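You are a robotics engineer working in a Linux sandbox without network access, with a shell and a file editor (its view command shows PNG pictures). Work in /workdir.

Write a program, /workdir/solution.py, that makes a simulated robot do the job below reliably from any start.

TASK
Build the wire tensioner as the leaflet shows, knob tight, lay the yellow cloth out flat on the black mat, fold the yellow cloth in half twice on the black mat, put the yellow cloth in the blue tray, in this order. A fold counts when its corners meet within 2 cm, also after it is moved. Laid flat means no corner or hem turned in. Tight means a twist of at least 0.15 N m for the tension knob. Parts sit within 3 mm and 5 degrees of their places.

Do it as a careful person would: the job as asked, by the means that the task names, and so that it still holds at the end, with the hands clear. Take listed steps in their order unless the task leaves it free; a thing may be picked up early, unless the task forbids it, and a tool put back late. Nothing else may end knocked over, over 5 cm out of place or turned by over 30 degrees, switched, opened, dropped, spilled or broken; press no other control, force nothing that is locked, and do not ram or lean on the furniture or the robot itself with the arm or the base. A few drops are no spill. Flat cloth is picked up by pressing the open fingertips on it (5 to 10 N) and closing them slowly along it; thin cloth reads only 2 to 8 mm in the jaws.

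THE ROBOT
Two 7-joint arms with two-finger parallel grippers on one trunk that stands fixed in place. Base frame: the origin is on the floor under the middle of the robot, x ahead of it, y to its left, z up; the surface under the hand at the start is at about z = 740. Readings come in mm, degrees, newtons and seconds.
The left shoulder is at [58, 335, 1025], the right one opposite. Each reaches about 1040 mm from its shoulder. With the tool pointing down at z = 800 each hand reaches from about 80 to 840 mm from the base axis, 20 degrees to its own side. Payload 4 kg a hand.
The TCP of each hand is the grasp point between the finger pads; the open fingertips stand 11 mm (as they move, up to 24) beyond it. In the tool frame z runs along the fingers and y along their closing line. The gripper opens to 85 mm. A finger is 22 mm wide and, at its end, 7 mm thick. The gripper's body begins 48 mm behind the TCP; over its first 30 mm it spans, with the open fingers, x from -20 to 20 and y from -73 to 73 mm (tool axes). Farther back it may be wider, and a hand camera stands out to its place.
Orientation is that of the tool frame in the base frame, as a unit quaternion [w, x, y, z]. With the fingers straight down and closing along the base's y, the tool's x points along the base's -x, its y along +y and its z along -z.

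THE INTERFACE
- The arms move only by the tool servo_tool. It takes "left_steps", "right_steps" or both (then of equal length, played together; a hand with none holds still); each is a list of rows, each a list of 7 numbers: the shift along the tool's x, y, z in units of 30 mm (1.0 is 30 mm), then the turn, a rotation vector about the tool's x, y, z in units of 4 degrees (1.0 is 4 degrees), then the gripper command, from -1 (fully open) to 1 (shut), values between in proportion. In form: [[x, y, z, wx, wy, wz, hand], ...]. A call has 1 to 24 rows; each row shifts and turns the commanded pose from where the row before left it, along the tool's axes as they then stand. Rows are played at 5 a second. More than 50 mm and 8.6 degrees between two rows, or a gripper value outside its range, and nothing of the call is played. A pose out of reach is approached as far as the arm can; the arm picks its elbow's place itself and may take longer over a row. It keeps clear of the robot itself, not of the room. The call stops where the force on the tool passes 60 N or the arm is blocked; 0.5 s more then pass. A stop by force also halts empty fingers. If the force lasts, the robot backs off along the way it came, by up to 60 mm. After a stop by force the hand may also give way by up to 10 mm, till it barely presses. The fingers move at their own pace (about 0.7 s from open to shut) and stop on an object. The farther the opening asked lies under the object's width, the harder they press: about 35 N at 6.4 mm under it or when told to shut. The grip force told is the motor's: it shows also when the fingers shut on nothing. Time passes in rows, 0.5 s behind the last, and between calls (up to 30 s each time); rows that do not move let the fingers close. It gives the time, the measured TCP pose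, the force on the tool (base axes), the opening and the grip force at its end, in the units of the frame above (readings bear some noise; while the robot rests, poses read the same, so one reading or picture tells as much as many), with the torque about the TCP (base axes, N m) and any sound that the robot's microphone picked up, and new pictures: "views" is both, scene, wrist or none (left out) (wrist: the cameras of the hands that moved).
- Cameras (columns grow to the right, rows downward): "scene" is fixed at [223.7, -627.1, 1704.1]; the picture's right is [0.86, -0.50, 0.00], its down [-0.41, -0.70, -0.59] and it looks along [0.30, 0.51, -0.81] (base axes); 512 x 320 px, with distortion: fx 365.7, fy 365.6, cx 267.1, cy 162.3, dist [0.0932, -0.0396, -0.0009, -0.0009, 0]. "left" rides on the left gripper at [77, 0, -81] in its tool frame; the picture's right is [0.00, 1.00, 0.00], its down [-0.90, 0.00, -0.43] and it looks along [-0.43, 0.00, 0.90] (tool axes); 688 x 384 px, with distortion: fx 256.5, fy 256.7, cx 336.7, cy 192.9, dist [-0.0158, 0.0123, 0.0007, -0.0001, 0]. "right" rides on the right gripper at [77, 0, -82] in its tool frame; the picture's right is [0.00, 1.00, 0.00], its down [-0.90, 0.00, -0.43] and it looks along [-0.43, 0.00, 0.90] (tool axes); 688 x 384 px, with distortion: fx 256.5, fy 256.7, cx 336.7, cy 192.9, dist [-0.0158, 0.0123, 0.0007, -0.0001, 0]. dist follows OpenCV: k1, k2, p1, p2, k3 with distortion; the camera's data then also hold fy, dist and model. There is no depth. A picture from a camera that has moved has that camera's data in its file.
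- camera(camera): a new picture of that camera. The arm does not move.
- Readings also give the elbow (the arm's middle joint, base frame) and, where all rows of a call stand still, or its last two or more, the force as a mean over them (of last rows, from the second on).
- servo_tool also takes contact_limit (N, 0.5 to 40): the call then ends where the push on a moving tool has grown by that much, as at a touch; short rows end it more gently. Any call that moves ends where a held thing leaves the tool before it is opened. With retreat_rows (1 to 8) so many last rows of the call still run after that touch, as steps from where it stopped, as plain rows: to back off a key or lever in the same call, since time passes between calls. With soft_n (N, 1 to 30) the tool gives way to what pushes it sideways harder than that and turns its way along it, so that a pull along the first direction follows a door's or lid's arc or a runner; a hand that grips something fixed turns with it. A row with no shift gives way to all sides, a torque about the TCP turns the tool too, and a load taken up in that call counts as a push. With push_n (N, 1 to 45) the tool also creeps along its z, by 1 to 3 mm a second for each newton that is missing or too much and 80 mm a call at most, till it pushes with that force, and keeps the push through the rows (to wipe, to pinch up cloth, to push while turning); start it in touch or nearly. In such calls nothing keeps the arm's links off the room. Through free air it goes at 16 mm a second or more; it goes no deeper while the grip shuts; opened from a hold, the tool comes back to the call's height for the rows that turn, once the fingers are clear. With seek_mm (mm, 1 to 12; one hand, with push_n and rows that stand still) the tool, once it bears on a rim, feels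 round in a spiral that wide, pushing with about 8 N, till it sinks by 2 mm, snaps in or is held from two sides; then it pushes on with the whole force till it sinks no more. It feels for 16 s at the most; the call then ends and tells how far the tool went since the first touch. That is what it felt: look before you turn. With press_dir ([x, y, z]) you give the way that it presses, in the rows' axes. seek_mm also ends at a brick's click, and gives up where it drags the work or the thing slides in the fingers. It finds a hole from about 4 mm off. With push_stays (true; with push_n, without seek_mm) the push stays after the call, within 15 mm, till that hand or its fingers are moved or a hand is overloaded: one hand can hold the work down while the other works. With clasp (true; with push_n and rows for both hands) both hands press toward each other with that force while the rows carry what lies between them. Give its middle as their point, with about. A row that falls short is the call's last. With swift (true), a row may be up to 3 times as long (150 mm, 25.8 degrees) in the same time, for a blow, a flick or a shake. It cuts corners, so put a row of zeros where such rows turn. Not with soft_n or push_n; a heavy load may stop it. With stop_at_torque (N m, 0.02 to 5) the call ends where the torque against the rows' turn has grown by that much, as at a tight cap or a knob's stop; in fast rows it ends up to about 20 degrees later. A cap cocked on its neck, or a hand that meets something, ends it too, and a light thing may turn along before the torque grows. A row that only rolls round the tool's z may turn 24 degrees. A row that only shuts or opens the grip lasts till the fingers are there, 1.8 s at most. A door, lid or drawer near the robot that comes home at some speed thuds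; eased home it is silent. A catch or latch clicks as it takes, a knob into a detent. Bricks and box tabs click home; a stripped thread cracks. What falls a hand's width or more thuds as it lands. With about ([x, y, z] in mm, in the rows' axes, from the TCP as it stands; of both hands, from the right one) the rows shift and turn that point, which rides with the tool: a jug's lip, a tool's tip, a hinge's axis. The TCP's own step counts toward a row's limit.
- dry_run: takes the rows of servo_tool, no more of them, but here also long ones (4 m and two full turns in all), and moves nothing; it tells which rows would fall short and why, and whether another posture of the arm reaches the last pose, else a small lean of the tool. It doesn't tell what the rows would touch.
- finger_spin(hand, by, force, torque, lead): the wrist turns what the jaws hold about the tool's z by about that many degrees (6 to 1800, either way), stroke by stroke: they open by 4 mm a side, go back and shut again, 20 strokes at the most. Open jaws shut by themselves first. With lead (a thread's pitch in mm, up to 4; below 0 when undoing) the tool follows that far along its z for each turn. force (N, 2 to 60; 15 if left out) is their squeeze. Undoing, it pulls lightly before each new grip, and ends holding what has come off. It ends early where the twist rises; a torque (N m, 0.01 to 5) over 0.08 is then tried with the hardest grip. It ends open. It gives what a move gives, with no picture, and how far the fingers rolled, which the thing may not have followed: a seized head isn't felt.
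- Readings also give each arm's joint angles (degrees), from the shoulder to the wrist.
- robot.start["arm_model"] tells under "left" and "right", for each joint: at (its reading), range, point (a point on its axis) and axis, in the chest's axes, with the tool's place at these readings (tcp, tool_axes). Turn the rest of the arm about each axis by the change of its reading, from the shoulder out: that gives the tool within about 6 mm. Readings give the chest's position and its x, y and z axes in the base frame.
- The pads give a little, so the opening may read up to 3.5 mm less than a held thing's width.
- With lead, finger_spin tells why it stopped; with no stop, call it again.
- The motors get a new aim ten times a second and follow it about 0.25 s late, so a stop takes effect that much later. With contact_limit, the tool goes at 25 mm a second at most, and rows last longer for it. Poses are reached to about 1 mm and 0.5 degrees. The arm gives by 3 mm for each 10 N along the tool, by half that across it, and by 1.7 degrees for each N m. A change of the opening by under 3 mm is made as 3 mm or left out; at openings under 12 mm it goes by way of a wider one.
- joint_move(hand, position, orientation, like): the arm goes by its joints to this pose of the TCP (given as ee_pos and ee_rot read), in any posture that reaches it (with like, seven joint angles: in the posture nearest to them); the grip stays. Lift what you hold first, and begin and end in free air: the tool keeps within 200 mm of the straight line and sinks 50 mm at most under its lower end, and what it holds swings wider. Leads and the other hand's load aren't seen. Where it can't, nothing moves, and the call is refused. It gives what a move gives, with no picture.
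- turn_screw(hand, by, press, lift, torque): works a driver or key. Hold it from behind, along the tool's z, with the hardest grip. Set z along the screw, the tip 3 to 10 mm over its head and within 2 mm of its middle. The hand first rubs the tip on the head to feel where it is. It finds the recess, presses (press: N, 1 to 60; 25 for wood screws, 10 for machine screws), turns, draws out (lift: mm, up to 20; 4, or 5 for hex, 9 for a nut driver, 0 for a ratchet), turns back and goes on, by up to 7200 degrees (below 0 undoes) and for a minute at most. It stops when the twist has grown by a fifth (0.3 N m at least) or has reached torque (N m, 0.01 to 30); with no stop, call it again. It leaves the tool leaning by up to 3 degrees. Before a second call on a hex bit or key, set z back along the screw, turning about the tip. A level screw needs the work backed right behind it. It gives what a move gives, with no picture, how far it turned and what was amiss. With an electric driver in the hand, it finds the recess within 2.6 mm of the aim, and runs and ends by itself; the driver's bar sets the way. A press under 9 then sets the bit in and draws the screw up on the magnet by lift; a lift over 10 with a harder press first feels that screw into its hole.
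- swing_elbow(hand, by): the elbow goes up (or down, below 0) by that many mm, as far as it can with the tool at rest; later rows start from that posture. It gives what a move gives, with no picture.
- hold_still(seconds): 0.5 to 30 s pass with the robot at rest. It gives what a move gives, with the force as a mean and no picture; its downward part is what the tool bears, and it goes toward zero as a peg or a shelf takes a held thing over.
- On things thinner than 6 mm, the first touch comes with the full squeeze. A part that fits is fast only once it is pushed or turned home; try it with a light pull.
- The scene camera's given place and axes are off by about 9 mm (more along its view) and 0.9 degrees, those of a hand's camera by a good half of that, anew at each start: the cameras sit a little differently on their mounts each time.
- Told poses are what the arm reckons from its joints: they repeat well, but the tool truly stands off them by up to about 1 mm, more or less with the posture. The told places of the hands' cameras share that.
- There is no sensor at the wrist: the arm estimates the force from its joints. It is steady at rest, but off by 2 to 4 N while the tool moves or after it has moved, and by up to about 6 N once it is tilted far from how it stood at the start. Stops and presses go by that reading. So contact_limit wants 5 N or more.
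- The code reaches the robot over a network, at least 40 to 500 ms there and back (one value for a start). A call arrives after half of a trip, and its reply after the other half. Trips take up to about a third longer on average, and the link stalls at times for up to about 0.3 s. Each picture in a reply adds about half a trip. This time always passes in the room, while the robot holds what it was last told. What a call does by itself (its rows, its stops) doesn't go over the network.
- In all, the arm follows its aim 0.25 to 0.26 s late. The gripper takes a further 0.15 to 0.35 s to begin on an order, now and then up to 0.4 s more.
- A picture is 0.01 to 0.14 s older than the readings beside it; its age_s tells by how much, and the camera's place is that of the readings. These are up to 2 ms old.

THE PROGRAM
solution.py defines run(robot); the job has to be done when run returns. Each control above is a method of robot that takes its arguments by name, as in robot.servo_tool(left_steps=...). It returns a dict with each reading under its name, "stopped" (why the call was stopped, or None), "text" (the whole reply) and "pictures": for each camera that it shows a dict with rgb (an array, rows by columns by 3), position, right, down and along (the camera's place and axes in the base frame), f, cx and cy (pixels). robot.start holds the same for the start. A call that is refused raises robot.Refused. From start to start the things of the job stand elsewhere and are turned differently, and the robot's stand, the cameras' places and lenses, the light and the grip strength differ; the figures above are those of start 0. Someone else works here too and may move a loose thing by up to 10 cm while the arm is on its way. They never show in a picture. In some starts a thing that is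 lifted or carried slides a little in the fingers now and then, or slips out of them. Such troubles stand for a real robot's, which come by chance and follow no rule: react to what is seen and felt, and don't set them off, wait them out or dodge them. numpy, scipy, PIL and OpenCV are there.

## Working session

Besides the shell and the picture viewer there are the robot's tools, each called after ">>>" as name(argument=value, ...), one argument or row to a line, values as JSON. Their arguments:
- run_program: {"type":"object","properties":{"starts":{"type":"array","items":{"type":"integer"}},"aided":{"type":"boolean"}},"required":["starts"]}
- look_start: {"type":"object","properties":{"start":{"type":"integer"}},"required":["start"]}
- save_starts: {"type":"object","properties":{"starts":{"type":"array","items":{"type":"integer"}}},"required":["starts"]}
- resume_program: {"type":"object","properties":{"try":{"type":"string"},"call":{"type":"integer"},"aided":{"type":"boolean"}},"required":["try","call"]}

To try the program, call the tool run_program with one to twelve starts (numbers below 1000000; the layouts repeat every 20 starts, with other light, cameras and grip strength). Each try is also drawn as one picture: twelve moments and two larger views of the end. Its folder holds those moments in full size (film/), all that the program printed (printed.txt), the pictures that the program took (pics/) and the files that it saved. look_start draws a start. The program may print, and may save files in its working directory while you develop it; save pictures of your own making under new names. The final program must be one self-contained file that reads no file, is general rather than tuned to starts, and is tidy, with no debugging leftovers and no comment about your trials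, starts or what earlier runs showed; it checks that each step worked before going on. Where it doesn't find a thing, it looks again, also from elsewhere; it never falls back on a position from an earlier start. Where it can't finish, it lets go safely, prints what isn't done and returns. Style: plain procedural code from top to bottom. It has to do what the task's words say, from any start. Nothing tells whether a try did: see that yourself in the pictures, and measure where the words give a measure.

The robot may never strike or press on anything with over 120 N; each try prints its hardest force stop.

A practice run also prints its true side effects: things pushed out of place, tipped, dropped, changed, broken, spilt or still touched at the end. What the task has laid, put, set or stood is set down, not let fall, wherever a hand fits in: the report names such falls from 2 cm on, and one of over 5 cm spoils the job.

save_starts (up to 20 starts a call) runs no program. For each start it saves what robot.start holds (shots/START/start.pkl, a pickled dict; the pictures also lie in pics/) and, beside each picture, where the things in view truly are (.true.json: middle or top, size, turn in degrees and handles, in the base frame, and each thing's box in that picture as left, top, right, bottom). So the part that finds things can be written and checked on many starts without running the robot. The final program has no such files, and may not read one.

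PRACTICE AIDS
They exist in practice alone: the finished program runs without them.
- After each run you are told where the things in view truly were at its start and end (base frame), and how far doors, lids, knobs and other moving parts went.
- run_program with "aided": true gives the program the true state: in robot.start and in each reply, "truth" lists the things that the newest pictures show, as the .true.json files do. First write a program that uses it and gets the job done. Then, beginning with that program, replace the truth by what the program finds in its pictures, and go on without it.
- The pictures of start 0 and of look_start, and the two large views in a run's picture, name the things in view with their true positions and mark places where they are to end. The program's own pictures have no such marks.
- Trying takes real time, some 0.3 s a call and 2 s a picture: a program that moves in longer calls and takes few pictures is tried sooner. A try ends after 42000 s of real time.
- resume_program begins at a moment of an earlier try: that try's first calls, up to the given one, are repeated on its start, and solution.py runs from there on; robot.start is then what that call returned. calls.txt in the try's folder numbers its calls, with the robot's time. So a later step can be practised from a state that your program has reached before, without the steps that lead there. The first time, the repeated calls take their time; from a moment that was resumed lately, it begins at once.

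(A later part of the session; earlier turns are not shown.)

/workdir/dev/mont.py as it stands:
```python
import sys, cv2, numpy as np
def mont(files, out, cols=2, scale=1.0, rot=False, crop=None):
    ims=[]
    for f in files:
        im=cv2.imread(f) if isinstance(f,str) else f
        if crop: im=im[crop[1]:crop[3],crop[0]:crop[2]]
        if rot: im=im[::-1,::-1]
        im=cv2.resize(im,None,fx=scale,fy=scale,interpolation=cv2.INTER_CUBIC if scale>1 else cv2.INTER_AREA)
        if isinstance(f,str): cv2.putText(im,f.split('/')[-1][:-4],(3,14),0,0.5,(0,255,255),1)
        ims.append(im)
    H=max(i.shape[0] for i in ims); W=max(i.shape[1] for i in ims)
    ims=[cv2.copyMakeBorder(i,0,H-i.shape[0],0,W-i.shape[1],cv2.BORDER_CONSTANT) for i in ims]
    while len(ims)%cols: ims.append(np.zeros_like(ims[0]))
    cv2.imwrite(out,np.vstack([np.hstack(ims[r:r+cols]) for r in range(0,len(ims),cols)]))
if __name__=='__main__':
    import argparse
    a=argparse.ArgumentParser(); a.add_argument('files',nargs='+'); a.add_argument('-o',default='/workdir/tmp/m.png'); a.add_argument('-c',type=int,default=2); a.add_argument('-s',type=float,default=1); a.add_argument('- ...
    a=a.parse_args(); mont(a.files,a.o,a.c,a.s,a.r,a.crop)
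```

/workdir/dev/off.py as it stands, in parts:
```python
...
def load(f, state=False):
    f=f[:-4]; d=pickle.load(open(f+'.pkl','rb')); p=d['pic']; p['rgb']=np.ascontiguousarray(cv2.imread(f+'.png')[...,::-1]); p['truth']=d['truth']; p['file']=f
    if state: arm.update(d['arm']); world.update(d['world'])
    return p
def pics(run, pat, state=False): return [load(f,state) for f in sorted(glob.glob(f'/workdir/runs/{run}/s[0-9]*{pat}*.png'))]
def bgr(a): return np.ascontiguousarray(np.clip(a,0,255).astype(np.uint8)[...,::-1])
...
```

```bash
cd /workdir/dev && cat p7_fold.py cl.py c17.py dbg.py mk.sh
```

```text
# ---------------------------------------------------------------- folding the cloth

EDGE_DEPTH, FACE_DEPTH = 22.0, 28.0


def finger_pose(xy, height, gap, yaw, lean, toward):
    """The pose with the inner edge of the fingertip that lies toward this side this high over a place."""
    pose = pose_at(xy, world["mat_z"] + height, yaw, lean)
    axes = axes_of(pose)
    pose[:3] -= tip_reach(gap) * axes[:, 2] + gap / 2 * axes[:, 1] * np.sign(axes[:2, 1] @ toward)
    return pose


def work_jaws(hand, pose_for, gaps):
    """Take the jaws through these openings, the hand at the pose that goes with each."""
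    track = [arm[hand]["pose"], *map(pose_for, gaps)]
    arm[hand]["grip"] = grip_for(gaps[-1])
    note(bot.servo_tool(**{hand + "_steps": [row_between(a, b, grip_for(gap)) for a, b, gap in zip(track, track[1:], gaps)]}))


def take_folded_edge(hand, edge, inward, yaw):
    """Set one fingertip on the cloth and sweep its folded edge up against it with the other. Returns whether it is held."""
    spot, lean, gap = edge + EDGE_DEPTH * inward, lean_toward(inward, 4), 44
    arm[hand]["grip"] = grip_for(gap)
    if not travel(hand, finger_pose(spot, 40, gap, yaw, lean, inward), over_stud(), step=48):
        return False
    lower(hand, finger_pose(spot, 2, gap, yaw, lean, inward), 5, 8)
    sweep_jaws({hand: {"gap": gap, "share": 1.0, "line": bearing(inward), "yaw": yaw}}, False, 7)
    return gripping([hand])


def slide_off(way):
    """Open both tilted jaws, the lower fingers staying where they are, and draw them back from the cloth."""
    steps = {}
    for hand in HANDS:
        upward = float(np.sign(axes_of(arm[hand]["pose"])[:2, 1] @ -way))
        rows = [(upward * 4, 0, 10), (upward * 4, 0, 18), (upward * 4, 0, 26)] + [(0, 0, 26)] * 2 + [(0, -8, 26)] * 8
        steps[hand + "_steps"] = [[0.0, y / 30, z / 30, 0.0, 0.0, 0.0, grip_for(gap)] for y, z, gap in rows]
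        arm[hand]["grip"] = grip_for(26)
    note(bot.servo_tool(**steps))


def first_fold(outline):
    """Pinch up the middles of the left and right hems and trail the doubled cloth down, its crease toward the robot."""
    corners, (depth, width) = corners_of(outline), full_sides(outline)
    middles = {"left": corners[2:].mean(0), "right": corners[:2].mean(0)}
    across = unit(middles["left"] - middles["right"])
    along = heading(bearing(across) - 90)
    pinches = {hand: dict(pinch_from(middle - 10 * SIDE[hand] * across - PINCH_GAP / 2 * along, along, 0.5),
                          yaw=270 * SIDE[hand] + bearing(along)) for hand, middle in middles.items()}
    if not pinch_up(pinches):
        return False
    _, half, _, yaws = held_pair()
    way, hanging, mat = heading(180), depth / 2 - 17, world["mat"]
    end = np.array([max(400, mat["middle"][0] - 160), mat["middle"][1] + min((mat["sides"][1] - width) / 2 - 45, 20)])
    stations = [pair_poses(end - back * way, half - 1, 0, height, yaws, height < 50, lean_toward(way, -tilt))
                for back, height, tilt in ((hanging + 30, hanging - 12, 12), (65, 45, 25), (30, 16, 25), (0, 5, 25))]
    if not (lift_pair(end - (hanging + 110) * way, 0, hanging + 18) and carry(stations, 22)):
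        return False
    slide_off(way)
    return True


def end_view(middle, outward):
    return viewing_pose(middle + 110 * outward, world["table"] + 270, bearing(outward), 45)


def look_at_end(hand, middle, outward):
    """Look from outside at the end of the doubled cloth on this hand's side. Returns its far and near corners, or None."""
    arm[hand]["grip"] = -1.0
    travel(hand, end_view(middle, outward), over_stud(), step=48, within=15)
    outline = cloth_in([shoot(hand)], middle, 150)
    if outline is None:
        return None
    far = heading(bearing(outward) - 90 * SIDE[hand])
    return [outline[np.argmax(outline @ (outward + side * far))] for side in (1, -1)]


def raise_left_end(corners, along):
    """Raise the crease's left end with the right hand and take the hem that follows it by its faces with the left one.

    The left hand takes it this far from its free corner. Returns whether it holds it alone."""
    free, creased = corners[2:]
    width, far = distance(free, creased), unit(free - creased)
    inward = heading(bearing(far) - 90)
    yaw = bearing(far) - 270
    top, height = creased + 0.33 * width * far + 10 * inward, 0.65 * width
    raised = tip_pose("right", top + 12 * inward, height, yaw, lean=lean_toward(far, 25) + lean_toward(inward, -20))
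    park("left")
    if not (take_folded_edge("right", creased + 12 * inward, far, yaw) and carry([{"right": raised}], 12)):
        return False
    seen = look_at_end("left", free - 30 * far - 20 * inward, -inward)
    tlog("raised")
    if seen is None or distance(seen[0], free) > 70:
        return False
    corner = with_z(seen[0], world["mat_z"] + 3)
    hem = unit(with_z(top, world["mat_z"] + height) - corner)
    fingers = unit([*inward, -0.47])
    sag = unit(np.cross(fingers, hem))
    log("hem", corner, top, sag)
    axes = np.column_stack([np.cross(sag, fingers), sag, fingers])

    def pose_for(gap, depth=FACE_DEPTH):
        return pose_from(corner + along * hem + 10 * sag + (depth - tip_reach(gap)) * fingers, axes, 45)

    arm["left"]["grip"] = grip_for(78)
    if not (go("left", pose_for(78, -65), pose_for(78, -30)) and go("left", pose_for(78), step=8)):
        return False
    shoot("left", "under")
    work_jaws("left", pose_for, [68, 58, 48, 38, 28, 18, 8, 0, 0, 0])
    shoot("left", "shut")
    if not gripping(HANDS):
        return False
    set_jaws({"right": 30})
    go("right", at_height("right", arm["right"]["pose"][2] + 60))
    return True


def second_fold(outline):
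    """Turn the left half of the doubled cloth over onto the right half, hem on hem."""
    corners = corners_of(outline)
    along, radius = 0.45 * distance(*corners[2:]), distance(*corners[1:3]) / 2 - FACE_DEPTH - 7
    if not raise_left_end(corners, along):
        return False
    creased, free = corners[:2]
    far = unit(free - creased)
    way, middle = heading(bearing(far) - 90), (free + creased) / 2
    travel("right", end_view(middle, way), over_stud(), step=48, within=15)
    goal = free - along * far - 65 * way
    if not carry([{"left": tip_pose("left", goal - back * radius * way, height * radius, bearing(far), lean=lean_toward(way, lean))}
                  for back, height, lean in ((1.55, 0.55, 45), (0.85, 0.9, 15), (0.38, 0.73, 0))], 15):
        return False
    seen = look_at_end("right", middle - 20 * way, way)
    tlog("over"); log("end", seen)
    if seen is None or abs(distance(*seen) - distance(free, creased)) > 20:
        return False
    far = unit(seen[0] - seen[1])
    way, yaw = heading(bearing(far) - 90), bearing(far)
    goal, lean = seen[0] - (along - 4) * far - (FACE_DEPTH + 13) * way, lean_toward(way, -12)
    if not carry([{"left": tip_pose("left", goal - back * way, height, yaw, lean=lean)} for back, height in ((15, 40), (0, 11))], 10):
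        return False
    both("end"); tlog("end")
    work_jaws("left", lambda gap: finger_pose(goal, 15, gap, yaw, lean, -way), [10, 20, 30, 40, 40])
    go("left", *(finger_pose(goal + on * way, height, 40, yaw, lean, -way) for on, height in ((20, 27), (25, 70))), step=10)
    return True


def is_folded(outline, sides, play):
    """Whether the outline is a rectangle of this depth and width on the mat, so that no layer stands out from the others."""
    if outline is None:
        return False
    excess = sides_of(outline) - np.tile(sides, 2)
    log("folded?", excess, round(area_of(outline) / np.prod(sides), 3), round(deepest_dent(outline), 1), corners_show(outline, 9))
    return np.all(np.abs(excess) < np.tile(play, 2)) and abs(area_of(outline) / np.prod(sides) - 1) < 0.12


# ---------------------------------------------------------------- putting the cloth in the tray

TRAY_SIDES, TRAY_RIM, TRAY_FLOOR = np.array([220.0, 240.0]), 25.0, 4.0


def tray_in(picture, centre, half):
    """The blue tray's rim in this picture, or None."""
    rgb, valid, origin = top_view(picture, centre, half, world["table"] + TRAY_RIM, 2.0)
    red, green, blue = np.moveaxis(np.log(blur(rgb, 0.8) + 4), -1, 0)
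    labels, count = ndimage.label(closed(opened(valid & (blue - red > 0.55) & (blue - green > 0.25), 1), 3))
    for label in range(1, count + 1):
        tray = rectangle_of(labels == label, origin, 2.0)
        if np.abs(np.sort(tray["sides"]) - TRAY_SIDES).max() < 25:
            return tray
    return None


def find_tray():
    """Look over the table for the blue tray, and then at it from straight above. Returns it and that picture."""
    arm["left"]["grip"] = -1.0
    for spot in ((-60, 380), (60, 480), (-140, 500), (60, 280), (0, 600)):
        xy = world["mat"]["middle"] + spot
        for _ in range(3):
            travel("left", viewing_pose(xy, world["table"] + 400, 90, 20), over_stud(), step=48, within=15)
            picture = shoot("left")
            tray = tray_in(picture, xy, 360)
            log("tray", tray)
            if tray is None:
                break
            if distance(tray["middle"], xy) < 50:
                return tray, picture
            xy = tray["middle"]
    raise Trouble("the blue tray was not found")


def put_in_tray(outline):
    """Take the packet by its second crease and draw it, nearly lying, over the tray's rim and onto its floor."""
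    park("right")
    tray, _ = find_tray()
    corners = corners_of(outline)
    crease = corners[2:].mean(0)
    inward = heading(bearing(corners[2] - corners[3]) - 90)
    way = heading(90 + tray["yaw"])
    if not take_folded_edge("left", crease, inward, bearing(-inward) + 90):
        return False
    start, entry = crease + EDGE_DEPTH * inward, tray["middle"] - 190 * way
    end = tray["middle"] + min(distance(*corners[1:3]) / 2 - EDGE_DEPTH, 56) * way
    toward = unit(entry + 60 * way - start)
    stations = [(start - 15 * inward, 25, -inward, 20), (start + 0.3 * (entry - start), 48, toward, 30), (entry + 40 * way, 48, way, 30),
                (end - 40 * way, 48, way, 30), (end - 10 * way, 28, way, 20), (end, 12, way, 4)]
    if not carry([{"left": tip_pose("left", xy, height, bearing(ahead) + 90, lean=lean_toward(ahead, -tilt))}
                  for xy, height, ahead, tilt in stations], 15):
        return False
    work_jaws("left", lambda gap: finger_pose(end, 14, gap, bearing(way) + 90, lean_toward(way, -4), -way), [10, 20, 30, 36, 36])
    go("left", at_height("left", world["mat_z"] + 90), step=10)
    return True
def variant(robot):
    return int(abs(robot.start["left_ee_pos"][0] * 10 + robot.start["right_ee_pos"][1] * 10))
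def tlog(tag):
    c = tcloth()
    if c: log(tag, c[0].round().astype(int).tolist(), c[1], c[2], [round(arm[h]["gap"], 1) for h in HANDS])
def peek(tag, cam="scene"):
    r = bot.camera(camera=cam); truth_of(r); DBG["n"] += 1
    cv2.imwrite("s%03d_%s_%s.png" % (DBG["n"], cam[0], tag), r["pictures"][cam]["rgb"][..., ::-1]); tlog(tag)
def apart():
    c = tcloth()[0]; d = lambda i, j: round(float(np.linalg.norm(c[i] - c[j])))
    return {"03": d(0, 3), "12": d(1, 2), "01": d(0, 1), "max": max(d(i, j) for i in range(4) for j in range(i))}
ROUNDS, FOLD_INSET, FORCE, CARRY = 14, 12, True, 0
def tsee(tag, cam="right"):
    truth_of(bot.camera(camera=cam)); tlog(tag)
def flatness():
    c, share, top = tcloth(); s = np.linalg.norm(np.roll(c, -1, 0) - c, axis=1)
    return "open %.2f top %.0f short" % (share, top - 742), (np.array([300, 340, 300, 340]) - s).round().astype(int).tolist()
def both(tag):
    for hand in HANDS: shoot(hand, tag)
def rel():
    c = tcloth()[0]; order = np.argsort(c[:, 2]); return (c[order] - c[order[0]]).round().astype(int).tolist()
def cloth_job():
    outline = lay_flat(); log("FLAT")
    depth, width = full_sides(outline)
    if not first_fold(outline): return log("FAIL fold1")
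    outline = look_at_mat(); tlog("FOLD1"); ok = is_folded(outline, (depth / 2, width), (9, 16)); log("CHECK1", ok)
    if area_of(outline) > 0.62 * depth * width: return
    if not second_fold(outline): return log("FAIL fold2")
    outline = look_at_mat(); tlog("FOLD2"); ok = is_folded(outline, (depth / 2, width / 2 - 7), (14, 12)); log("CHECK2", ok, apart()["max"], rel())
    if not put_in_tray(outline): return log("FAIL tray")
    find_tray(); tlog("TRAY"); log("END", apart()["max"], rel())
def run(robot):
    global ROUNDS
    ROUNDS = 16
    begin(robot); survey(); search_table(False); park("right")
    try:
        fetch_cloth(); cloth_job()
    except Trouble as e: log("TROUBLE", e)
    let_go(); park("left")


# ---------------------------------------------------------------- dev only
import pickle, time
np.set_printoptions(precision=1, suppress=True, linewidth=200)
DBG = {"n": 0, "truth": {}, "t0": time.time(), "time": 0}
_note = note
def note(reply):
    DBG["time"] = reply.get("time_s", DBG["time"]); DBG["reply"] = reply
    odd = [k + ":" + str(v) for k, v in reply.items() if "sound" in k or "hear" in k]
    if reply.get("stopped") and "torque grew" not in reply["stopped"] and "force on the tool changed" not in reply["stopped"]: odd.append(reply["stopped"])
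    if odd: log("!!", *odd)
    return _note(reply)
def truth_of(reply):
    t = reply.get("truth") or []
    if isinstance(t, dict): t = t["things"]
    T = {}
    for x in t: T.setdefault(x["name"], []).append(x)
    DBG["truth"].update(T)
    return T
_shoot = shoot
class _Tap:
    def __init__(s, r): s.r = r; s.Refused = r.Refused; s.start = r.start
    def __getattr__(s, k): return getattr(s.r, k)
    def camera(s, camera):
        DBG["cam"] = s.r.camera(camera=camera); return DBG["cam"]
def begin(robot):
    global bot
    bot = _Tap(robot); note(robot.start)
    if "left" in robot.start.get("pictures", {}) and "right" in robot.start["pictures"]: note_cameras(robot.start)
def shoot(hand, tag=""):
    picture = _shoot(hand); reply = DBG["cam"]
    import inspect
    DBG["n"] += 1
    name = "s%03d_%s_%s" % (DBG["n"], hand[0], tag or inspect.stack()[1].function)
    T = truth_of(reply)
    meta = {k: v for k, v in picture.items() if k != "rgb"}
    pickle.dump({"pic": meta, "truth": T, "arm": arm, "world": world, "time": DBG["time"]}, open(name + ".pkl", "wb"))
    cv2.imwrite(name + ".png", picture["rgb"][..., ::-1])
    return picture
def log(*a):
    with open("log.txt", "a") as f: print("[%.0f|%.0f|s%d]" % (DBG["time"], time.time() - DBG["t0"], DBG["n"]), *a, file=f)
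def tcloth():
    c = DBG["truth"].get("yellow cloth", [None])[0]
    return c and (np.array(c["own_corners"]), c["lies_open"], c["top_z"])
#!/bin/bash
cd /workdir/dev; cat p[0-9]*.py dbg.py "$@" > ../solution.py; python3 -m py_compile ../solution.py; date
```

```bash
cd /workdir/dev && cat c20.py; cat sm.py; cat off.py; ls /workdir /workdir/tries | head -80; grep -n "def room_for_hand" -A22 p4_tensioner.py; grep -n "def foot_obstacles" -A14 p4_tensioner.py; grep -n "def over_stud" -A5 p4_tensioner.py
```

```text
def run(robot):
    begin(robot); truth_of(robot.start); c = tcloth()[0]; mid = c[:, :2].mean(0); log(DBG["truth"].get("white tub"))
    arm["left"]["grip"] = -1.0
    for off, h, yaw, back in (((0, 0), 230, 180, 25), ((0, 0), 175, 180, 25), ((-70, 0), 190, 180, 45), ((0, 70), 190, 90, 45), ((0, -70), 190, 270, 45)):
        travel("left", viewing_pose(mid + off, 740 + h, yaw, back), 900, step=48, within=15); shoot("left", "heap")
    log(DBG["truth"].get("white tub"))
# sm.py RUN: short account of each start's cloth work
import sys,glob,re,os
for d in sorted(glob.glob(f'/workdir/runs/{sys.argv[1]}_start*'),key=lambda d:int(d.split('start')[-1])):
    out=[]
    for l in open(d+'/log.txt'):
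        l=l.replace('np.float64','').replace('np.True_','True').replace('np.False_','False'); t=re.match(r'\[(\d+)\|\d+\|s(\d+)\] (.*)',l)
        if not t: continue
        s,b=t.group(2),t.group(3)
        if b.startswith('VIEW'): out.append('s%s:%s'%(s,b.split(']] ')[1].split()[0]))
        elif b.startswith('choice'):
            m=re.search(r'\((True|False), (-?\d+), \(?(-?1)\.0\)?, (\d+)[.0]*, (True|False)',b)
            out[-1]+=('D' if m.group(1)=='False' else 'R' if m.group(5)=='True' else 'H')+('+' if m.group(3)=='1' else '-') if m else 'drape'
        elif b.startswith('pull'): out[-1]+='P'
        elif re.match('FLAT|FAIL|TROUBLE|CHECK|END|hover|short|!!|DONE|RETRY',b): out.append('<'+b[:70]+'>')
    print(d.split('start')[-1],' '.join(out))
# offline helpers: exec(open('/workdir/dev/off.py').read())
import glob, pickle, os, sys, time
sys.path.insert(0,'/workdir/dev')
for _f in sorted(glob.glob('/workdir/dev/p[0-9]*.py')): exec(compile(open(_f).read(),_f,'exec'))
from mont import mont
np.set_printoptions(precision=2, suppress=True, linewidth=200)
def log(*a): print(*a)
def load(f, state=False):
    f=f[:-4]; d=pickle.load(open(f+'.pkl','rb')); p=d['pic']; p['rgb']=np.ascontiguousarray(cv2.imread(f+'.png')[...,::-1]); p['truth']=d['truth']; p['file']=f
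    if state: arm.update(d['arm']); world.update(d['world'])
    return p
def pics(run, pat, state=False): return [load(f,state) for f in sorted(glob.glob(f'/workdir/runs/{run}/s[0-9]*{pat}*.png'))]
def bgr(a): return np.ascontiguousarray(np.clip(a,0,255).astype(np.uint8)[...,::-1])
import json
def start_pic(i,h='right'):
    s=pickle.load(open(f'/workdir/shots/{i}/start.pkl','rb')); p=dict(s['pictures'][h]); p.update(hand=h,gap=85.,file=f'shots/{i}')
    T={}
    for x in json.load(open(f'/workdir/shots/{i}/pics/000_{h}.true.json'))['things']: T.setdefault(x['name'],[]).append(x)
    p['truth']=T; return p
def calib(r):
    for h in HANDS: arm[h]['mount']=np.zeros(6)
    world['mat']=find_mat(pics(r,'wide'))
    for h in HANDS: arm[h]['mount']=fit_mount(pics(r,h[0]+'_cal')+pics(r,h[0]+'_wide'))[0]
def fused(P, z=742.5, half=290, scale=1.0):
    c=world['mat']['middle']; out=0; tot=0
    for p in P:
        rgb,v,o=top_view(p,c,half,z,scale); g=o+scale*np.moveaxis(np.indices(v.shape),0,-1)
        w=v*np.exp(-np.linalg.norm(g-p['position'][:2],axis=-1)/3).astype(np.float64); out=out+rgb*w[...,None]; tot=tot+w
    im=bgr(out/(tot[...,None]+1e-300))
    T=[p['truth']['yellow cloth'][0] for p in P if 'yellow cloth' in p['truth']]
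    if T:
        for i,k in enumerate(T[-1]['own_corners']):
            q=((np.array(k[:2])-o)/scale)[::-1].round().astype(int); cv2.circle(im,tuple(map(int,q)),4,(255,0,255),1); cv2.putText(im,str(i),(int(q[0])+5,int(q[1])),0,0.45,(255,255,0),1)
        cv2.putText(im,P[0]['file'].split('runs/')[1][:16]+' %.2f'%T[-1]['lies_open'],(3,14),0,0.5,(0,255,255),1)
    return im,o
/workdir:
__pycache__
dev
pics
runs
shots
solution.py
start0
tmp
40:def room_for_hand(xy, yaw, gap, low_things, tall_things):
41-    """The least distance from the fingers to low things, and from the hand's body and camera to tall ones."""
42-    room = 40.0
43-    shapes = [(low_things, (0, 0), (11, gap / 2 + 9)), (tall_things, (0, 0), (22, gap / 2 + 38)),
44-              (tall_things, (0, 0), (42, 42)), (tall_things, (-65, 0), (35, 25))]
45-    for things, middle, half_sides in shapes:
46-        for points, radius in things:
47-            if len(points):
48-                offsets = np.atleast_2d(points)[:, :2] - xy[:2]
49-                local = np.column_stack([offsets @ heading(yaw), offsets @ heading(yaw + 90)]) - middle
50-                beyond = np.abs(local) - half_sides
51-                outside = np.linalg.norm(np.maximum(beyond, 0), axis=1) + np.minimum(beyond.max(1), 0)
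52-                room = min(room, outside.min() - radius)
53-    return room
54-
55-
56-def plate_points():
57-    foot = world["foot"]
58-    along, across = heading(foot["yaw"]), heading(foot["yaw"] + 90)
59-    return [foot["middle"] + a * along + b * across for a in np.linspace(-50, 50, 7) for b in np.linspace(-40, 40, 6)]
60-
61-
62-def foot_obstacles():
62:def foot_obstacles():
63-    """The foot's plate, and its stud and the two places where its eyelet may stand."""
64-    middle, along = world["foot"]["middle"], heading(world["foot"]["yaw"])
65-    return [(plate_points(), 2)], [([middle], 8), ([middle + 42 * along, middle - 42 * along], 0)]
66-
67-
68-def picking_yaw(part, gap):
69-    """The yaw that leaves the most room round the hand at this part; of equally good ones, one that needs little turning."""
70-    low, tall = foot_obstacles()
71-    low += [([other["top"]], other["radius"]) for other in world["parts"] if distance(other["top"], part["top"]) > 15]
72-    tall.append((world["leaflet"], -25))
73-    target = stacking_yaw()
74-    return max(wrist_yaws("right", part["top"], 0.0, 10.0),
75-               key=lambda yaw: min(room_for_hand(part["top"], yaw, gap, low, tall), 18) - 0.02 * abs(yaw - target))
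76-
5:def over_stud():
6-    """The TCP height at which a held part clears the stud."""
7-    return world["table"] + STUD_HEIGHT + 42
8-
9-
10-def remember(picture, centre, half):ls: cannot access '/workdir/tries': No such file or directory
```

```bash
cd /workdir/dev && cat vw2.py cz.py lg.sh st.py
```

```text
# vw2.py cols size RUN:first-last[:filter] ...
exec(open('/workdir/dev/off.py').read())
cols=int(sys.argv[1]); S=int(sys.argv[2]); ims=[]
for spec in sys.argv[3:]:
  run,rng,*only=spec.split(':'); a,b=map(int,rng.split('-'))
  F=[f for f in sorted(glob.glob(f'/workdir/runs/{run}/s[0-9]*.png')) if a<=int(os.path.basename(f)[1:4])<=b and (not only or any(o in os.path.basename(f) for o in only))]
  k=0
  while k<len(F):
    f=F[k]
    if 'l_look_at_mat' in f and k+1<len(F):
        ims.append(fused([load(f,True),load(F[k+1],True)],half=250,scale=500/(S-1))[0][:S,:S]); k+=2; continue
    im=cv2.imread(f); h,w=im.shape[:2]; im=cv2.resize(im[:,(w-h)//2:(w+h)//2],(S,S),interpolation=cv2.INTER_AREA)
    cv2.putText(im,run.split('start')[-1]+' '+os.path.basename(f)[:-4],(3,14),0,0.5,(0,255,255),1); ims.append(im); k+=1
mont(ims,'/workdir/tmp/m.png',cols)
# cz.py RUN first last : zoom on the four true corners in each look_at_mat
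exec(open('/workdir/dev/off.py').read())
rows=[]
for spec in sys.argv[1:]:
  run,rng=spec.split(':'); a,b=map(int,rng.split('-'))
  F=[f for f in sorted(glob.glob(f'/workdir/runs/{run}/s[0-9]*look_at_mat.png')) if a<=int(os.path.basename(f)[1:4])<=b]
  for l,r in zip(F[::2],F[1::2]):
    P=[load(l,True),load(r,True)]; T=[p['truth']['yellow cloth'][0] for p in P if 'yellow cloth' in p['truth']][-1]
    col=[]
    for i,k in enumerate(T['own_corners']):
        p=min(P,key=lambda p:distance(p['position'],k)); rgb,v,o=top_view(p,np.array(k[:2]),45,k[2],0.6); im=bgr(rgb)[:150,:150].copy()
        cv2.circle(im,(75,75),2,(255,0,255),1); cv2.putText(im,'%s %s c%d z%d'%(run[-2:],os.path.basename(r)[1:4],i,k[2]),(2,12),0,0.4,(255,255,0),1); col.append(im)
    rows.append(np.vstack(col))
mont(rows,'/workdir/tmp/m.png',12)
#!/bin/bash
sed 's/np.float64//g; s/np.True_/T/g; s/array//g; s/\(\.[0-9][0-9]\)[0-9]*/\1/g; s/the force on the tool changed.*got/TOUCH/; s/  */ /g' /workdir/runs/$1/log.txt | cut -c1-${2:-400}
# st.py RUN sNNN [RUN sNNN ...]: states for resume_program, chosen by the robot's time
import sys,glob,pickle,base64
S={}
for run,s in zip(sys.argv[1::2],sys.argv[2::2]):
    f=glob.glob(f'/workdir/runs/{run}/{s}*.pkl')[0]; d=pickle.load(open(f,'rb'))
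    S[d['time']]=(d['arm'],d['world'])
    L=[l.split() for l in open(f'/workdir/runs/{run}/calls.txt') if l[0].isdigit()]
    print(run,d['time'],[l[:3] for l in L if abs(float(l[1])-d['time'])<0.7])
open('/workdir/dev/state.py','w').write('''
def restore(robot):
    import base64
    begin(robot); S = pickle.loads(base64.b64decode(%r))
    t = rest()["time_s"]; a, w = S[min(S, key=lambda k: abs(k - t))]
    for h in HANDS: arm[h].update(a[h])
    world.update(w); rest()
'''%base64.b64encode(pickle.dumps(S)))
```

```bash
cd /workdir/dev && ls ../runs | tail -30; ls ../runs/046_start*/ | head -40; python3 - <<'E'
exec(open('/workdir/dev/off.py').read())
ims=[]
for d in sorted(glob.glob('/workdir/runs/046_start*')):
    P=pics(d.split('/')[-1],'heap',True)
    c=np.array(P[0]['truth']['yellow cloth'][0]['own_corners']); print(d[-8:],c.round().tolist(),P[0]['truth'].get('white tub'))
    ims+= [bgr(p['rgb']) for p in P[:2]]
mont(ims[:4],'/workdir/tmp/m.png',2)
E
```

```text
028_start9
029_start9
030_start9
031_start9
032_start9
033_start9
034_start9
035_start9
036_start9
037_start9
038_start9
039_start9
040_start20
040_start21
040_start22
040_start23
040_start24
040_start25
040_start26
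040_start27
040_start28
040_start30
040_start32
040_start34
041_start27
042_start27
043_start27
044_start27
045_start27
046_start5
calls.txt
film
film.png
log.txt
pics
printed.txt
s001_l_heap.pkl
s001_l_heap.png
s002_l_heap.pkl
s002_l_heap.png
s003_l_heap.pkl
s003_l_heap.png
s004_l_heap.pkl
s004_l_heap.png
s005_l_heap.pkl
s005_l_heap.png
solution.py
6_start5 [[671.0, 427.0, 781.0], [558.0, 443.0, 745.0], [556.0, 290.0, 776.0], [673.0, 278.0, 745.0]] [{'name': 'white tub', 'centre': [626.0, 360.0, 760.0], 'size': [170.0, 150.0, 40.0], 'yaw': -91.0, 'tilt': 0, 'foot_top_z': [740.0, 780.0]}]
```

View /workdir/tmp/m.png

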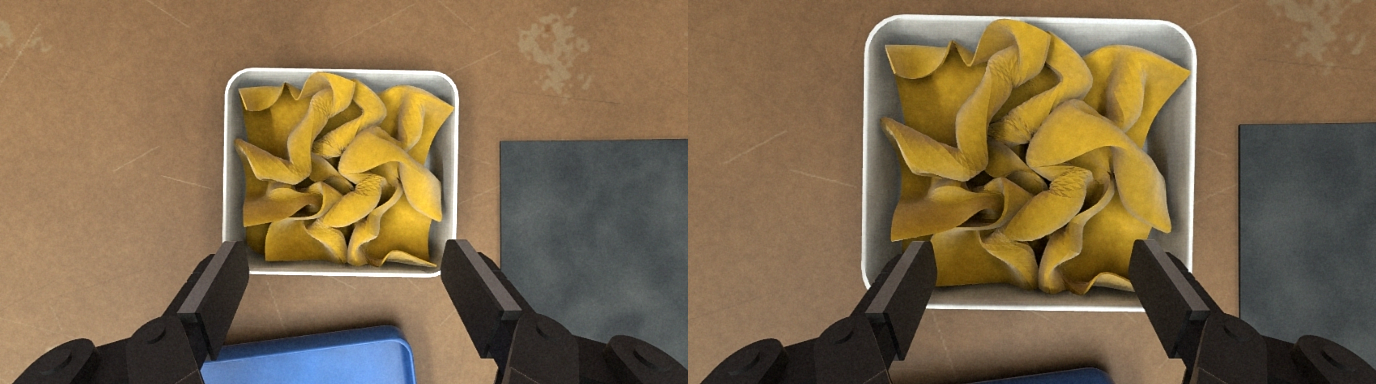

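```bash
cd /workdir/dev && python3 sm.py 040 | cut -c1-420; grep -H "FOLD1\|folded?" ../runs/040_start*/log.txt | cut -c14-200
```

```text
20 s22:0.26drape s24:0.44D+ s26:0.52H- s28:0.79R+ s30:0.87R- s32:0.89P s34:0.98R+ s36:0.99P s38:1.0 <FLAT> <short [(array([390., 261., 773., 270.,  -0., -25.]), array([418., 261.> <CHECK1 True> <CHECK2 True 25 [[0, 0, 0], [2, 6, 5], [3, 11, 20], [-9, -5, 23]]> <TROUBLE the blue tray was not found>
21 s22:0.32drape s24:0.39D+ s26:0.5H- s28:0.78R- s30:0.98R- s32:0.91P s34:0.97R+ s36:0.95P s38:1.0R- s40:0.92P s42:0.99R+ s44:0.98P s46:1.0R- s48:0.92P s50:0.98R+ s52:0.99P <TROUBLE the cloth does not lie flat>
22 s22:0.33drape s24:0.33drape s26:0.46D+ s28:0.58H- s30:0.98 <FLAT> <CHECK1 True> <FAIL fold2>
23 <short [(array([700., 190., 772., 120.,   0.,   0.]), array([702., 187.> s22:0.32drape s24:0.55D+ s26:0.52H- s28:0.91R+ s30:0.98P s32:1.0 <FLAT> <CHECK1 True> <!! stopped in row 8 (left hand): the force on the tool passed its limi> <FAIL fold2>
24 s22:0.37drape s24:0.37D+ <!! stopped in row 5 (left hand): the held thing left the tool; the com> s26:0.52H- s28:0.71H- s30:0.8H- s32:0.67H- s34:0.75drape s36:0.48D+ s38:0.49drape s40:0.31drape s42:0.3D+ s44:0.4H- s46:0.67H+ s48:0.92R- s50:0.97R- s52:0.96R- <TROUBLE the cloth does not lie flat>
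25 s22:0.34drape s24:0.44D+ s26:0.44H- s28:0.77R- s30:0.77R+ <!! stopped in row 4 (right hand): the held thing left the tool; the co> <short [(array([ 191.,  166., 1067.,   89.,    0.,    0.]), array([550.> s32:0.68H- s34:0.6drape s36:0.48drape s38:0.49D+ <!! stopped in row 5 (right hand): the held thing left the tool; the co> <short [(array([ 231.,  184., 1025.,   95.,    0.,    0.]), array([587.> s40:0.42drape s42:
26 s22:0.26drape s24:0.39D+ <!! stopped in row 6 (left hand): the held thing left the tool; the com> s26:0.66H- s28:0.95R- s30:0.95H+ s32:0.92R- <!! stopped in row 3 (left hand): the held thing left the tool; the com> <short [(array([ 761.,  252., 1069.,   82.,   -2.,  -14.]), array([463.> s34:0.42drape s36:0.36D+ s38:0.39H- s40:0.43drape s42:0.34D+ <!! stopped in row 7 (left hand): the held thing left the tool; the 
27 s22:0.29drape s24:0.47D+ <!! stopped in row 6 (left hand): the held thing left the tool; the com> s26:0.41H- s28:0.82R- s30:0.89R+ s32:0.84P s34:0.93R- s36:0.94R- s38:0.91H+ s40:0.89R+ s42:0.84H- s44:0.96R- s46:0.94H+ s48:0.84R+ s50:0.82R+ s52:0.59D+ <TROUBLE the cloth does not lie flat>
28 s22:0.31drape s24:0.54D+ s26:0.51H- s28:0.62D+ <!! stopped in row 5 (left hand): the held thing left the tool; the com> s30:0.52H- s32:0.75R+ s34:0.98P s36:1.0R- s38:0.91P s40:0.97R+ s42:1.0P s44:1.0R- s46:0.92P s48:1.0 <FLAT> <short [(array([390., 213., 772., 270.,  -0., -25.]), array([404., 214.> <CHECK1 True> <!! stopped in row 2 (left hand): the force on the tool passed its limi> <FAIL fold2>
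30 <short [(array([ 847.,  441., 1098.,  187.,    4.,  -28.]), array([ 850> s23:0.3drape s25:0.45D+ <!! stopped in row 7 (left hand): the held thing left the tool; the com> s27:0.43drape s29:0.42D+ <!! stopped in row 6 (left hand): the held thing left the tool; the com> s31:0.52H- s33:0.72H+ s35:0.85H- s37:0.83R+ s39:0.85R- <!! stopped in row 2 (right hand): the held thing left the tool; the co> s41:0.35drape s43:0.4
32 s22:0.32drape s24:0.36drape s26:0.37D+ <!! stopped in row 6 (left hand): the held thing left the tool; the com> s28:0.5H- s30:0.82R+ s32:0.95P s34:1.0R- s36:0.95R+ s38:0.99R+ s40:1.0 <FLAT> <CHECK1 True> <FAIL fold2>
34 s22:0.39drape s24:0.51D+ s26:0.46H- s28:0.75R+ s30:0.9R+ s32:0.96P s34:1.0 <FLAT> <CHECK1 True> <CHECK2 True 12 [[0, 0, 0], [3, -6, 2], [-9, -4, 3], [0, 3, 6]]> <END 35 [[0, 0, 0], [2, -7, 2], [-9, 8, 4], [9, 27, 6]]>
tart20/log.txt:[377|1081|s40] FOLD1 [[555, 276, 746], [554, 268, 743], [544, -71, 743], [545, -62, 754]] 0.53 758.0 [85.0, 85.0]
tart20/log.txt:[377|1081|s40] folded? [-0.9  5.7  1.7  2.4] 1.017 6.6 True
tart20/log.txt:[432|1265|s48] folded? [-11.   11.3   5.1   2.3] 1.086 8.9 True
tart22/log.txt:[282|724|s32] FOLD1 [[552, 224, 746], [550, -76, 745], [550, -82, 743], [544, 215, 743]] 0.53 759.0 [85.1, 85.1]
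tart22/log.txt:[282|724|s32] folded? [ 1.2  9.1  5.2 -3.4] 1.048 9.8 True
tart23/log.txt:[330|853|s34] FOLD1 [[563, -102, 746], [562, -106, 744], [563, 233, 746], [564, 183, 748]] 0.51 772.0 [85.1, 85.1]
tart23/log.txt:[330|853|s34] folded? [-1.6 -1.6 -6.7 -4.7] 1.008 2.4 True
tart28/log.txt:[480|1352|s50] FOLD1 [[531, -121, 744], [527, -113, 743], [544, 223, 743], [544, 219, 745]] 0.54 757.0 [85.1, 85.1]
tart28/log.txt:[480|1352|s50] folded? [ 0.3  4.3 -1.6  2. ] 1.005 5.1 True
tart32/log.txt:[420|1202|s42] FOLD1 [[552, -88, 743], [523, 203, 753], [555, 211, 769], [550, -83, 745]] 0.52 769.0 [84.7, 85.1]
tart32/log.txt:[420|1202|s42] folded? [-2.4  1.8  1.4  0.8] 1.028 5.4 True
tart34/log.txt:[355|912|s36] FOLD1 [[589, 172, 743], [589, -128, 743], [593, -134, 746], [586, 167, 745]] 0.53 759.0 [85.3, 85.3]
tart34/log.txt:[355|912|s36] folded? [ 2.   5.6 -1.1 -2.5] 1.023 9.4 True
tart34/log.txt:[415|1074|s44] folded? [ 3.8  5.2  7.7 -6.9] 1.091 4.0 True
```

```bash
cd /workdir/dev && python3 vw2.py 3 450 040_start20:39-40 040_start22:31-32 040_start23:33-34 040_start28:49-50 040_start32:41-42 040_start34:35-36
```

```text
(no output)
```

View /workdir/tmp/m.png

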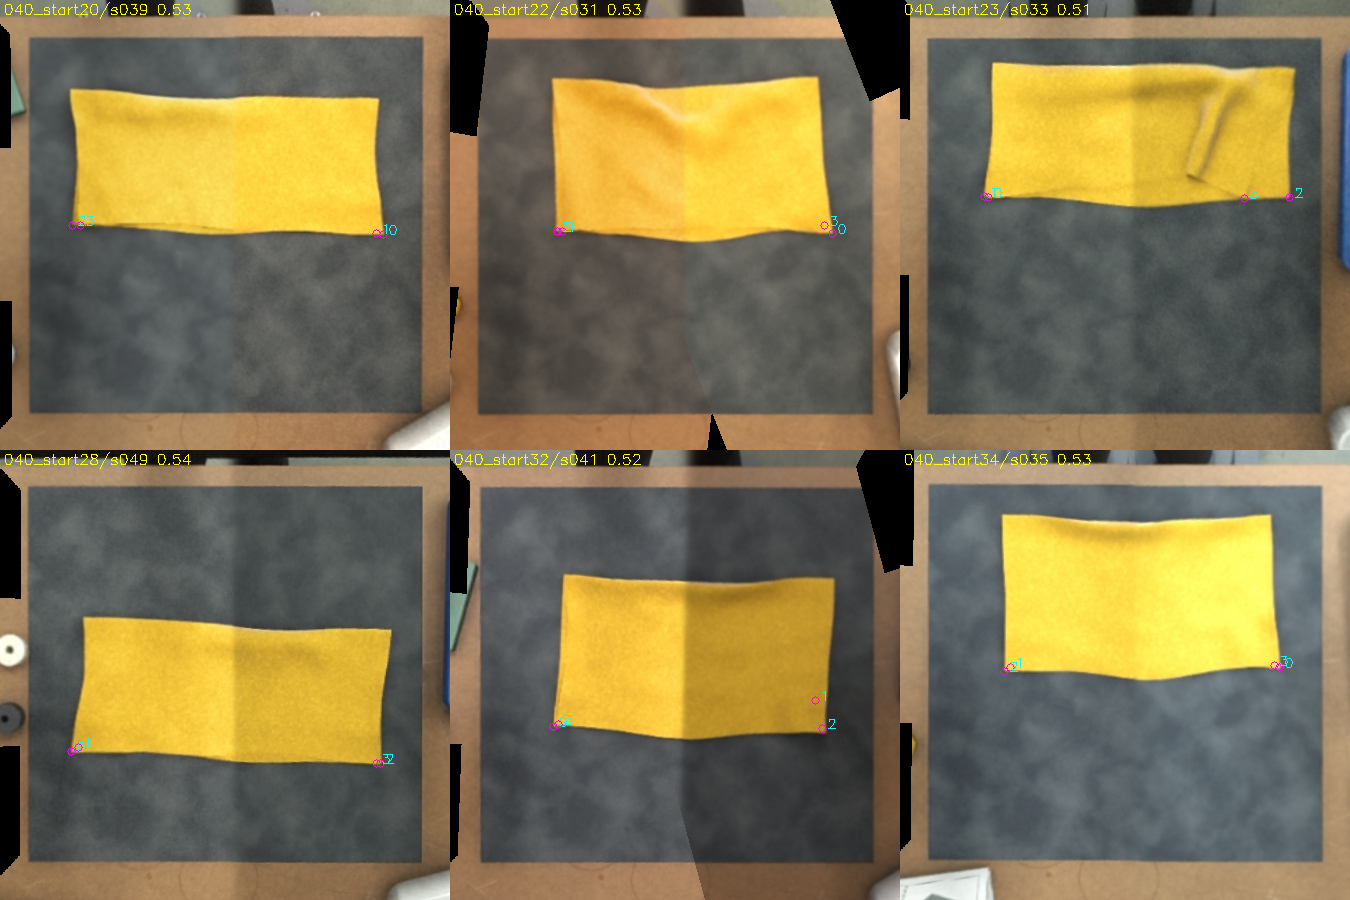

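```bash
cd /workdir/dev && python3 - <<'E'
import glob,pickle,numpy as np
np.set_printoptions(precision=0,suppress=True,linewidth=200)
for s in (22,32,34):
    for f in sorted(glob.glob(f'/workdir/runs/040_start{s}/s0*.pkl'))[19:]:
        if '_l_look_at_mat' in f and int(f.split('/s0')[1][:2])%6!=1: continue
        if '_r_look_at_mat' in f: continue
        d=pickle.load(open(f,'rb')); print(s,f.split('/')[-1][:22].ljust(22),d['arm']['left']['joints'],d['arm']['right']['joints'])
E
python3 - <<'E'
import pickle
s=pickle.load(open('/workdir/shots/0/start.pkl','rb'))
m=s['arm_model']['left']
print([ (k,v) for k,v in m.items()] if isinstance(m,dict) else m)
E
grep -n "reset_posture\|park(" p2_survey.py p4_tensioner.py
```

```text
22 s020_l_fetch_cloth.pkl [-14.  59. -33.  40.  28.  86. -11.] [-67.   9. -56.  98.   7.  77.  99.]
22 s025_l_look_at_mat.pkl [-20.  32. -46.  77.  13.  76.  67.] [ -6.  37. -50.  71.  20.  77.  50.]
22 s031_l_look_at_mat.pkl [ -23.   78. -127.   88. -103. -117.  175.] [15. 28. -9. 75. -5. 73. 62.]
22 s033_l_look_at_end.pkl [ -29.   80. -131.   95. -106. -117.  175.] [  75.   38.   26.  100.  -30.   16. -116.]
32 s020_l_fetch_cloth.pkl [ -7.  68. -30.  17.  28.  97.  -4.] [-64.   9. -54.  98.   8.  77.  99.]
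32 s025_l_look_at_mat.pkl [-32.  32. -65.  87.  21.  74.  57.] [ -9.  31. -50.  81.  16.  73.  50.]
32 s031_l_look_at_mat.pkl [ -6.  20. -20.  88.  -3.  71.  79.] [  0.  26. -33.  81.   6.  71.  58.]
32 s037_l_look_at_mat.pkl [-10.  21. -25.  87.  -1.  71.  77.] [  3.  26. -29.  81.   4.  71.  59.]
34 s020_l_fetch_cloth.pkl [ -8.  68. -36.  18.  33.  97.  -6.] [-60.   8. -48.  98.   5.  77. 101.]
34 s025_l_look_at_mat.pkl [-20.  44. -68.  71.  32.  82.  50.] [ -3.  33. -31.  70.   7.  77.  66.]
34 s031_l_look_at_mat.pkl [ -7.  32. -34.  73.   8.  76.  66.] [  1.  31. -23.  71.   3.  76.  68.]
34 s037_l_look_at_end.pkl [-26.  43.  -7.  91. -42.  68. 130.] [ 66.  36.  23. 104. -42.  13. -99.]
34 s038_l_under.pkl       [-48.  81. -55. 101. -11.  33. 160.] [ 66.  36.  23. 103. -42.  13. -99.]
34 s039_l_shut.pkl        [-49.  82. -57. 101.  -7.  35. 156.] [ 66.  36.  23. 103. -42.  13. -99.]
34 s040_r_look_at_end.pkl [ 20.  52. -38.  72.  32.  66. 120.] [-47.  53. -57. 100.  -3.  48.  96.]
34 s041_l_end.pkl         [ 34.  65. -31.  55.  37.  77. 117.] [-47.  53. -57. 100.  -3.  48.  96.]
34 s042_r_end.pkl         [ 34.  65. -31.  55.  37.  77. 117.] [-47.  53. -57. 100.  -3.  48.  96.]
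34 s043_l_look_at_mat.pkl [ -2.  31. -24.  72.   3.  76.  70.] [ -8.  35. -41.  71.  13.  77.  61.]
34 s045_l_find_tray.pkl   [-37.  32. -25.  71.  -6.  85. 106.] [-50.   7. -37.  98.   4.  77. 103.]
34 s046_l_find_tray.pkl   [-46.  36. -42.  71.   3.  84.  98.] [-50.   7. -37.  98.   4.  77. 103.]
[('at', [-25.83, 21.42, -48.5, 87.06, 16.18, 78.81, 156.18]), ('range', [[-175.0, 175.0], [-126.0, 126.0], [-175.0, 175.0], [2.0, 145.0], [-175.0, 175.0], [-117.0, 117.0], [-175.0, 175.0]]), ('point', [[60.0, 330.0, -128.4], [57.7, 334.8, 0.0], [124.0, 374.0, 195.9], [191.0, 401.8, 393.5], [375.9, 313.3, 354.8], [470.8, 271.2, 334.2], [470.8, 271.0, 166.8]]), ('axis', [[0.0, 0.0, -1.0], [-0.4356, 0.9001, 0.0], [0.3287, 0.1591, 0.931], [0.3389, 0.9002, -0.2735], [0.8972, -0.3967, -0.1939], [0.4044, 0.9146, -0.0001], [0.0001, -0.0002, -1.0]]), ('slides', [False, False, False, False, False, False, False]), ('tcp', [470.8, 270.9, 24.7]), ('tool_axes', [[-1.0, 0.0005, -0.0001], [0.0005, 1.0, -0.0002], [0.0001, -0.0002, -1.0]])]
p2_survey.py:147:        reset_posture(hand)
p2_survey.py:154:    park("left")
p4_tensioner.py:363:    park("right")
```

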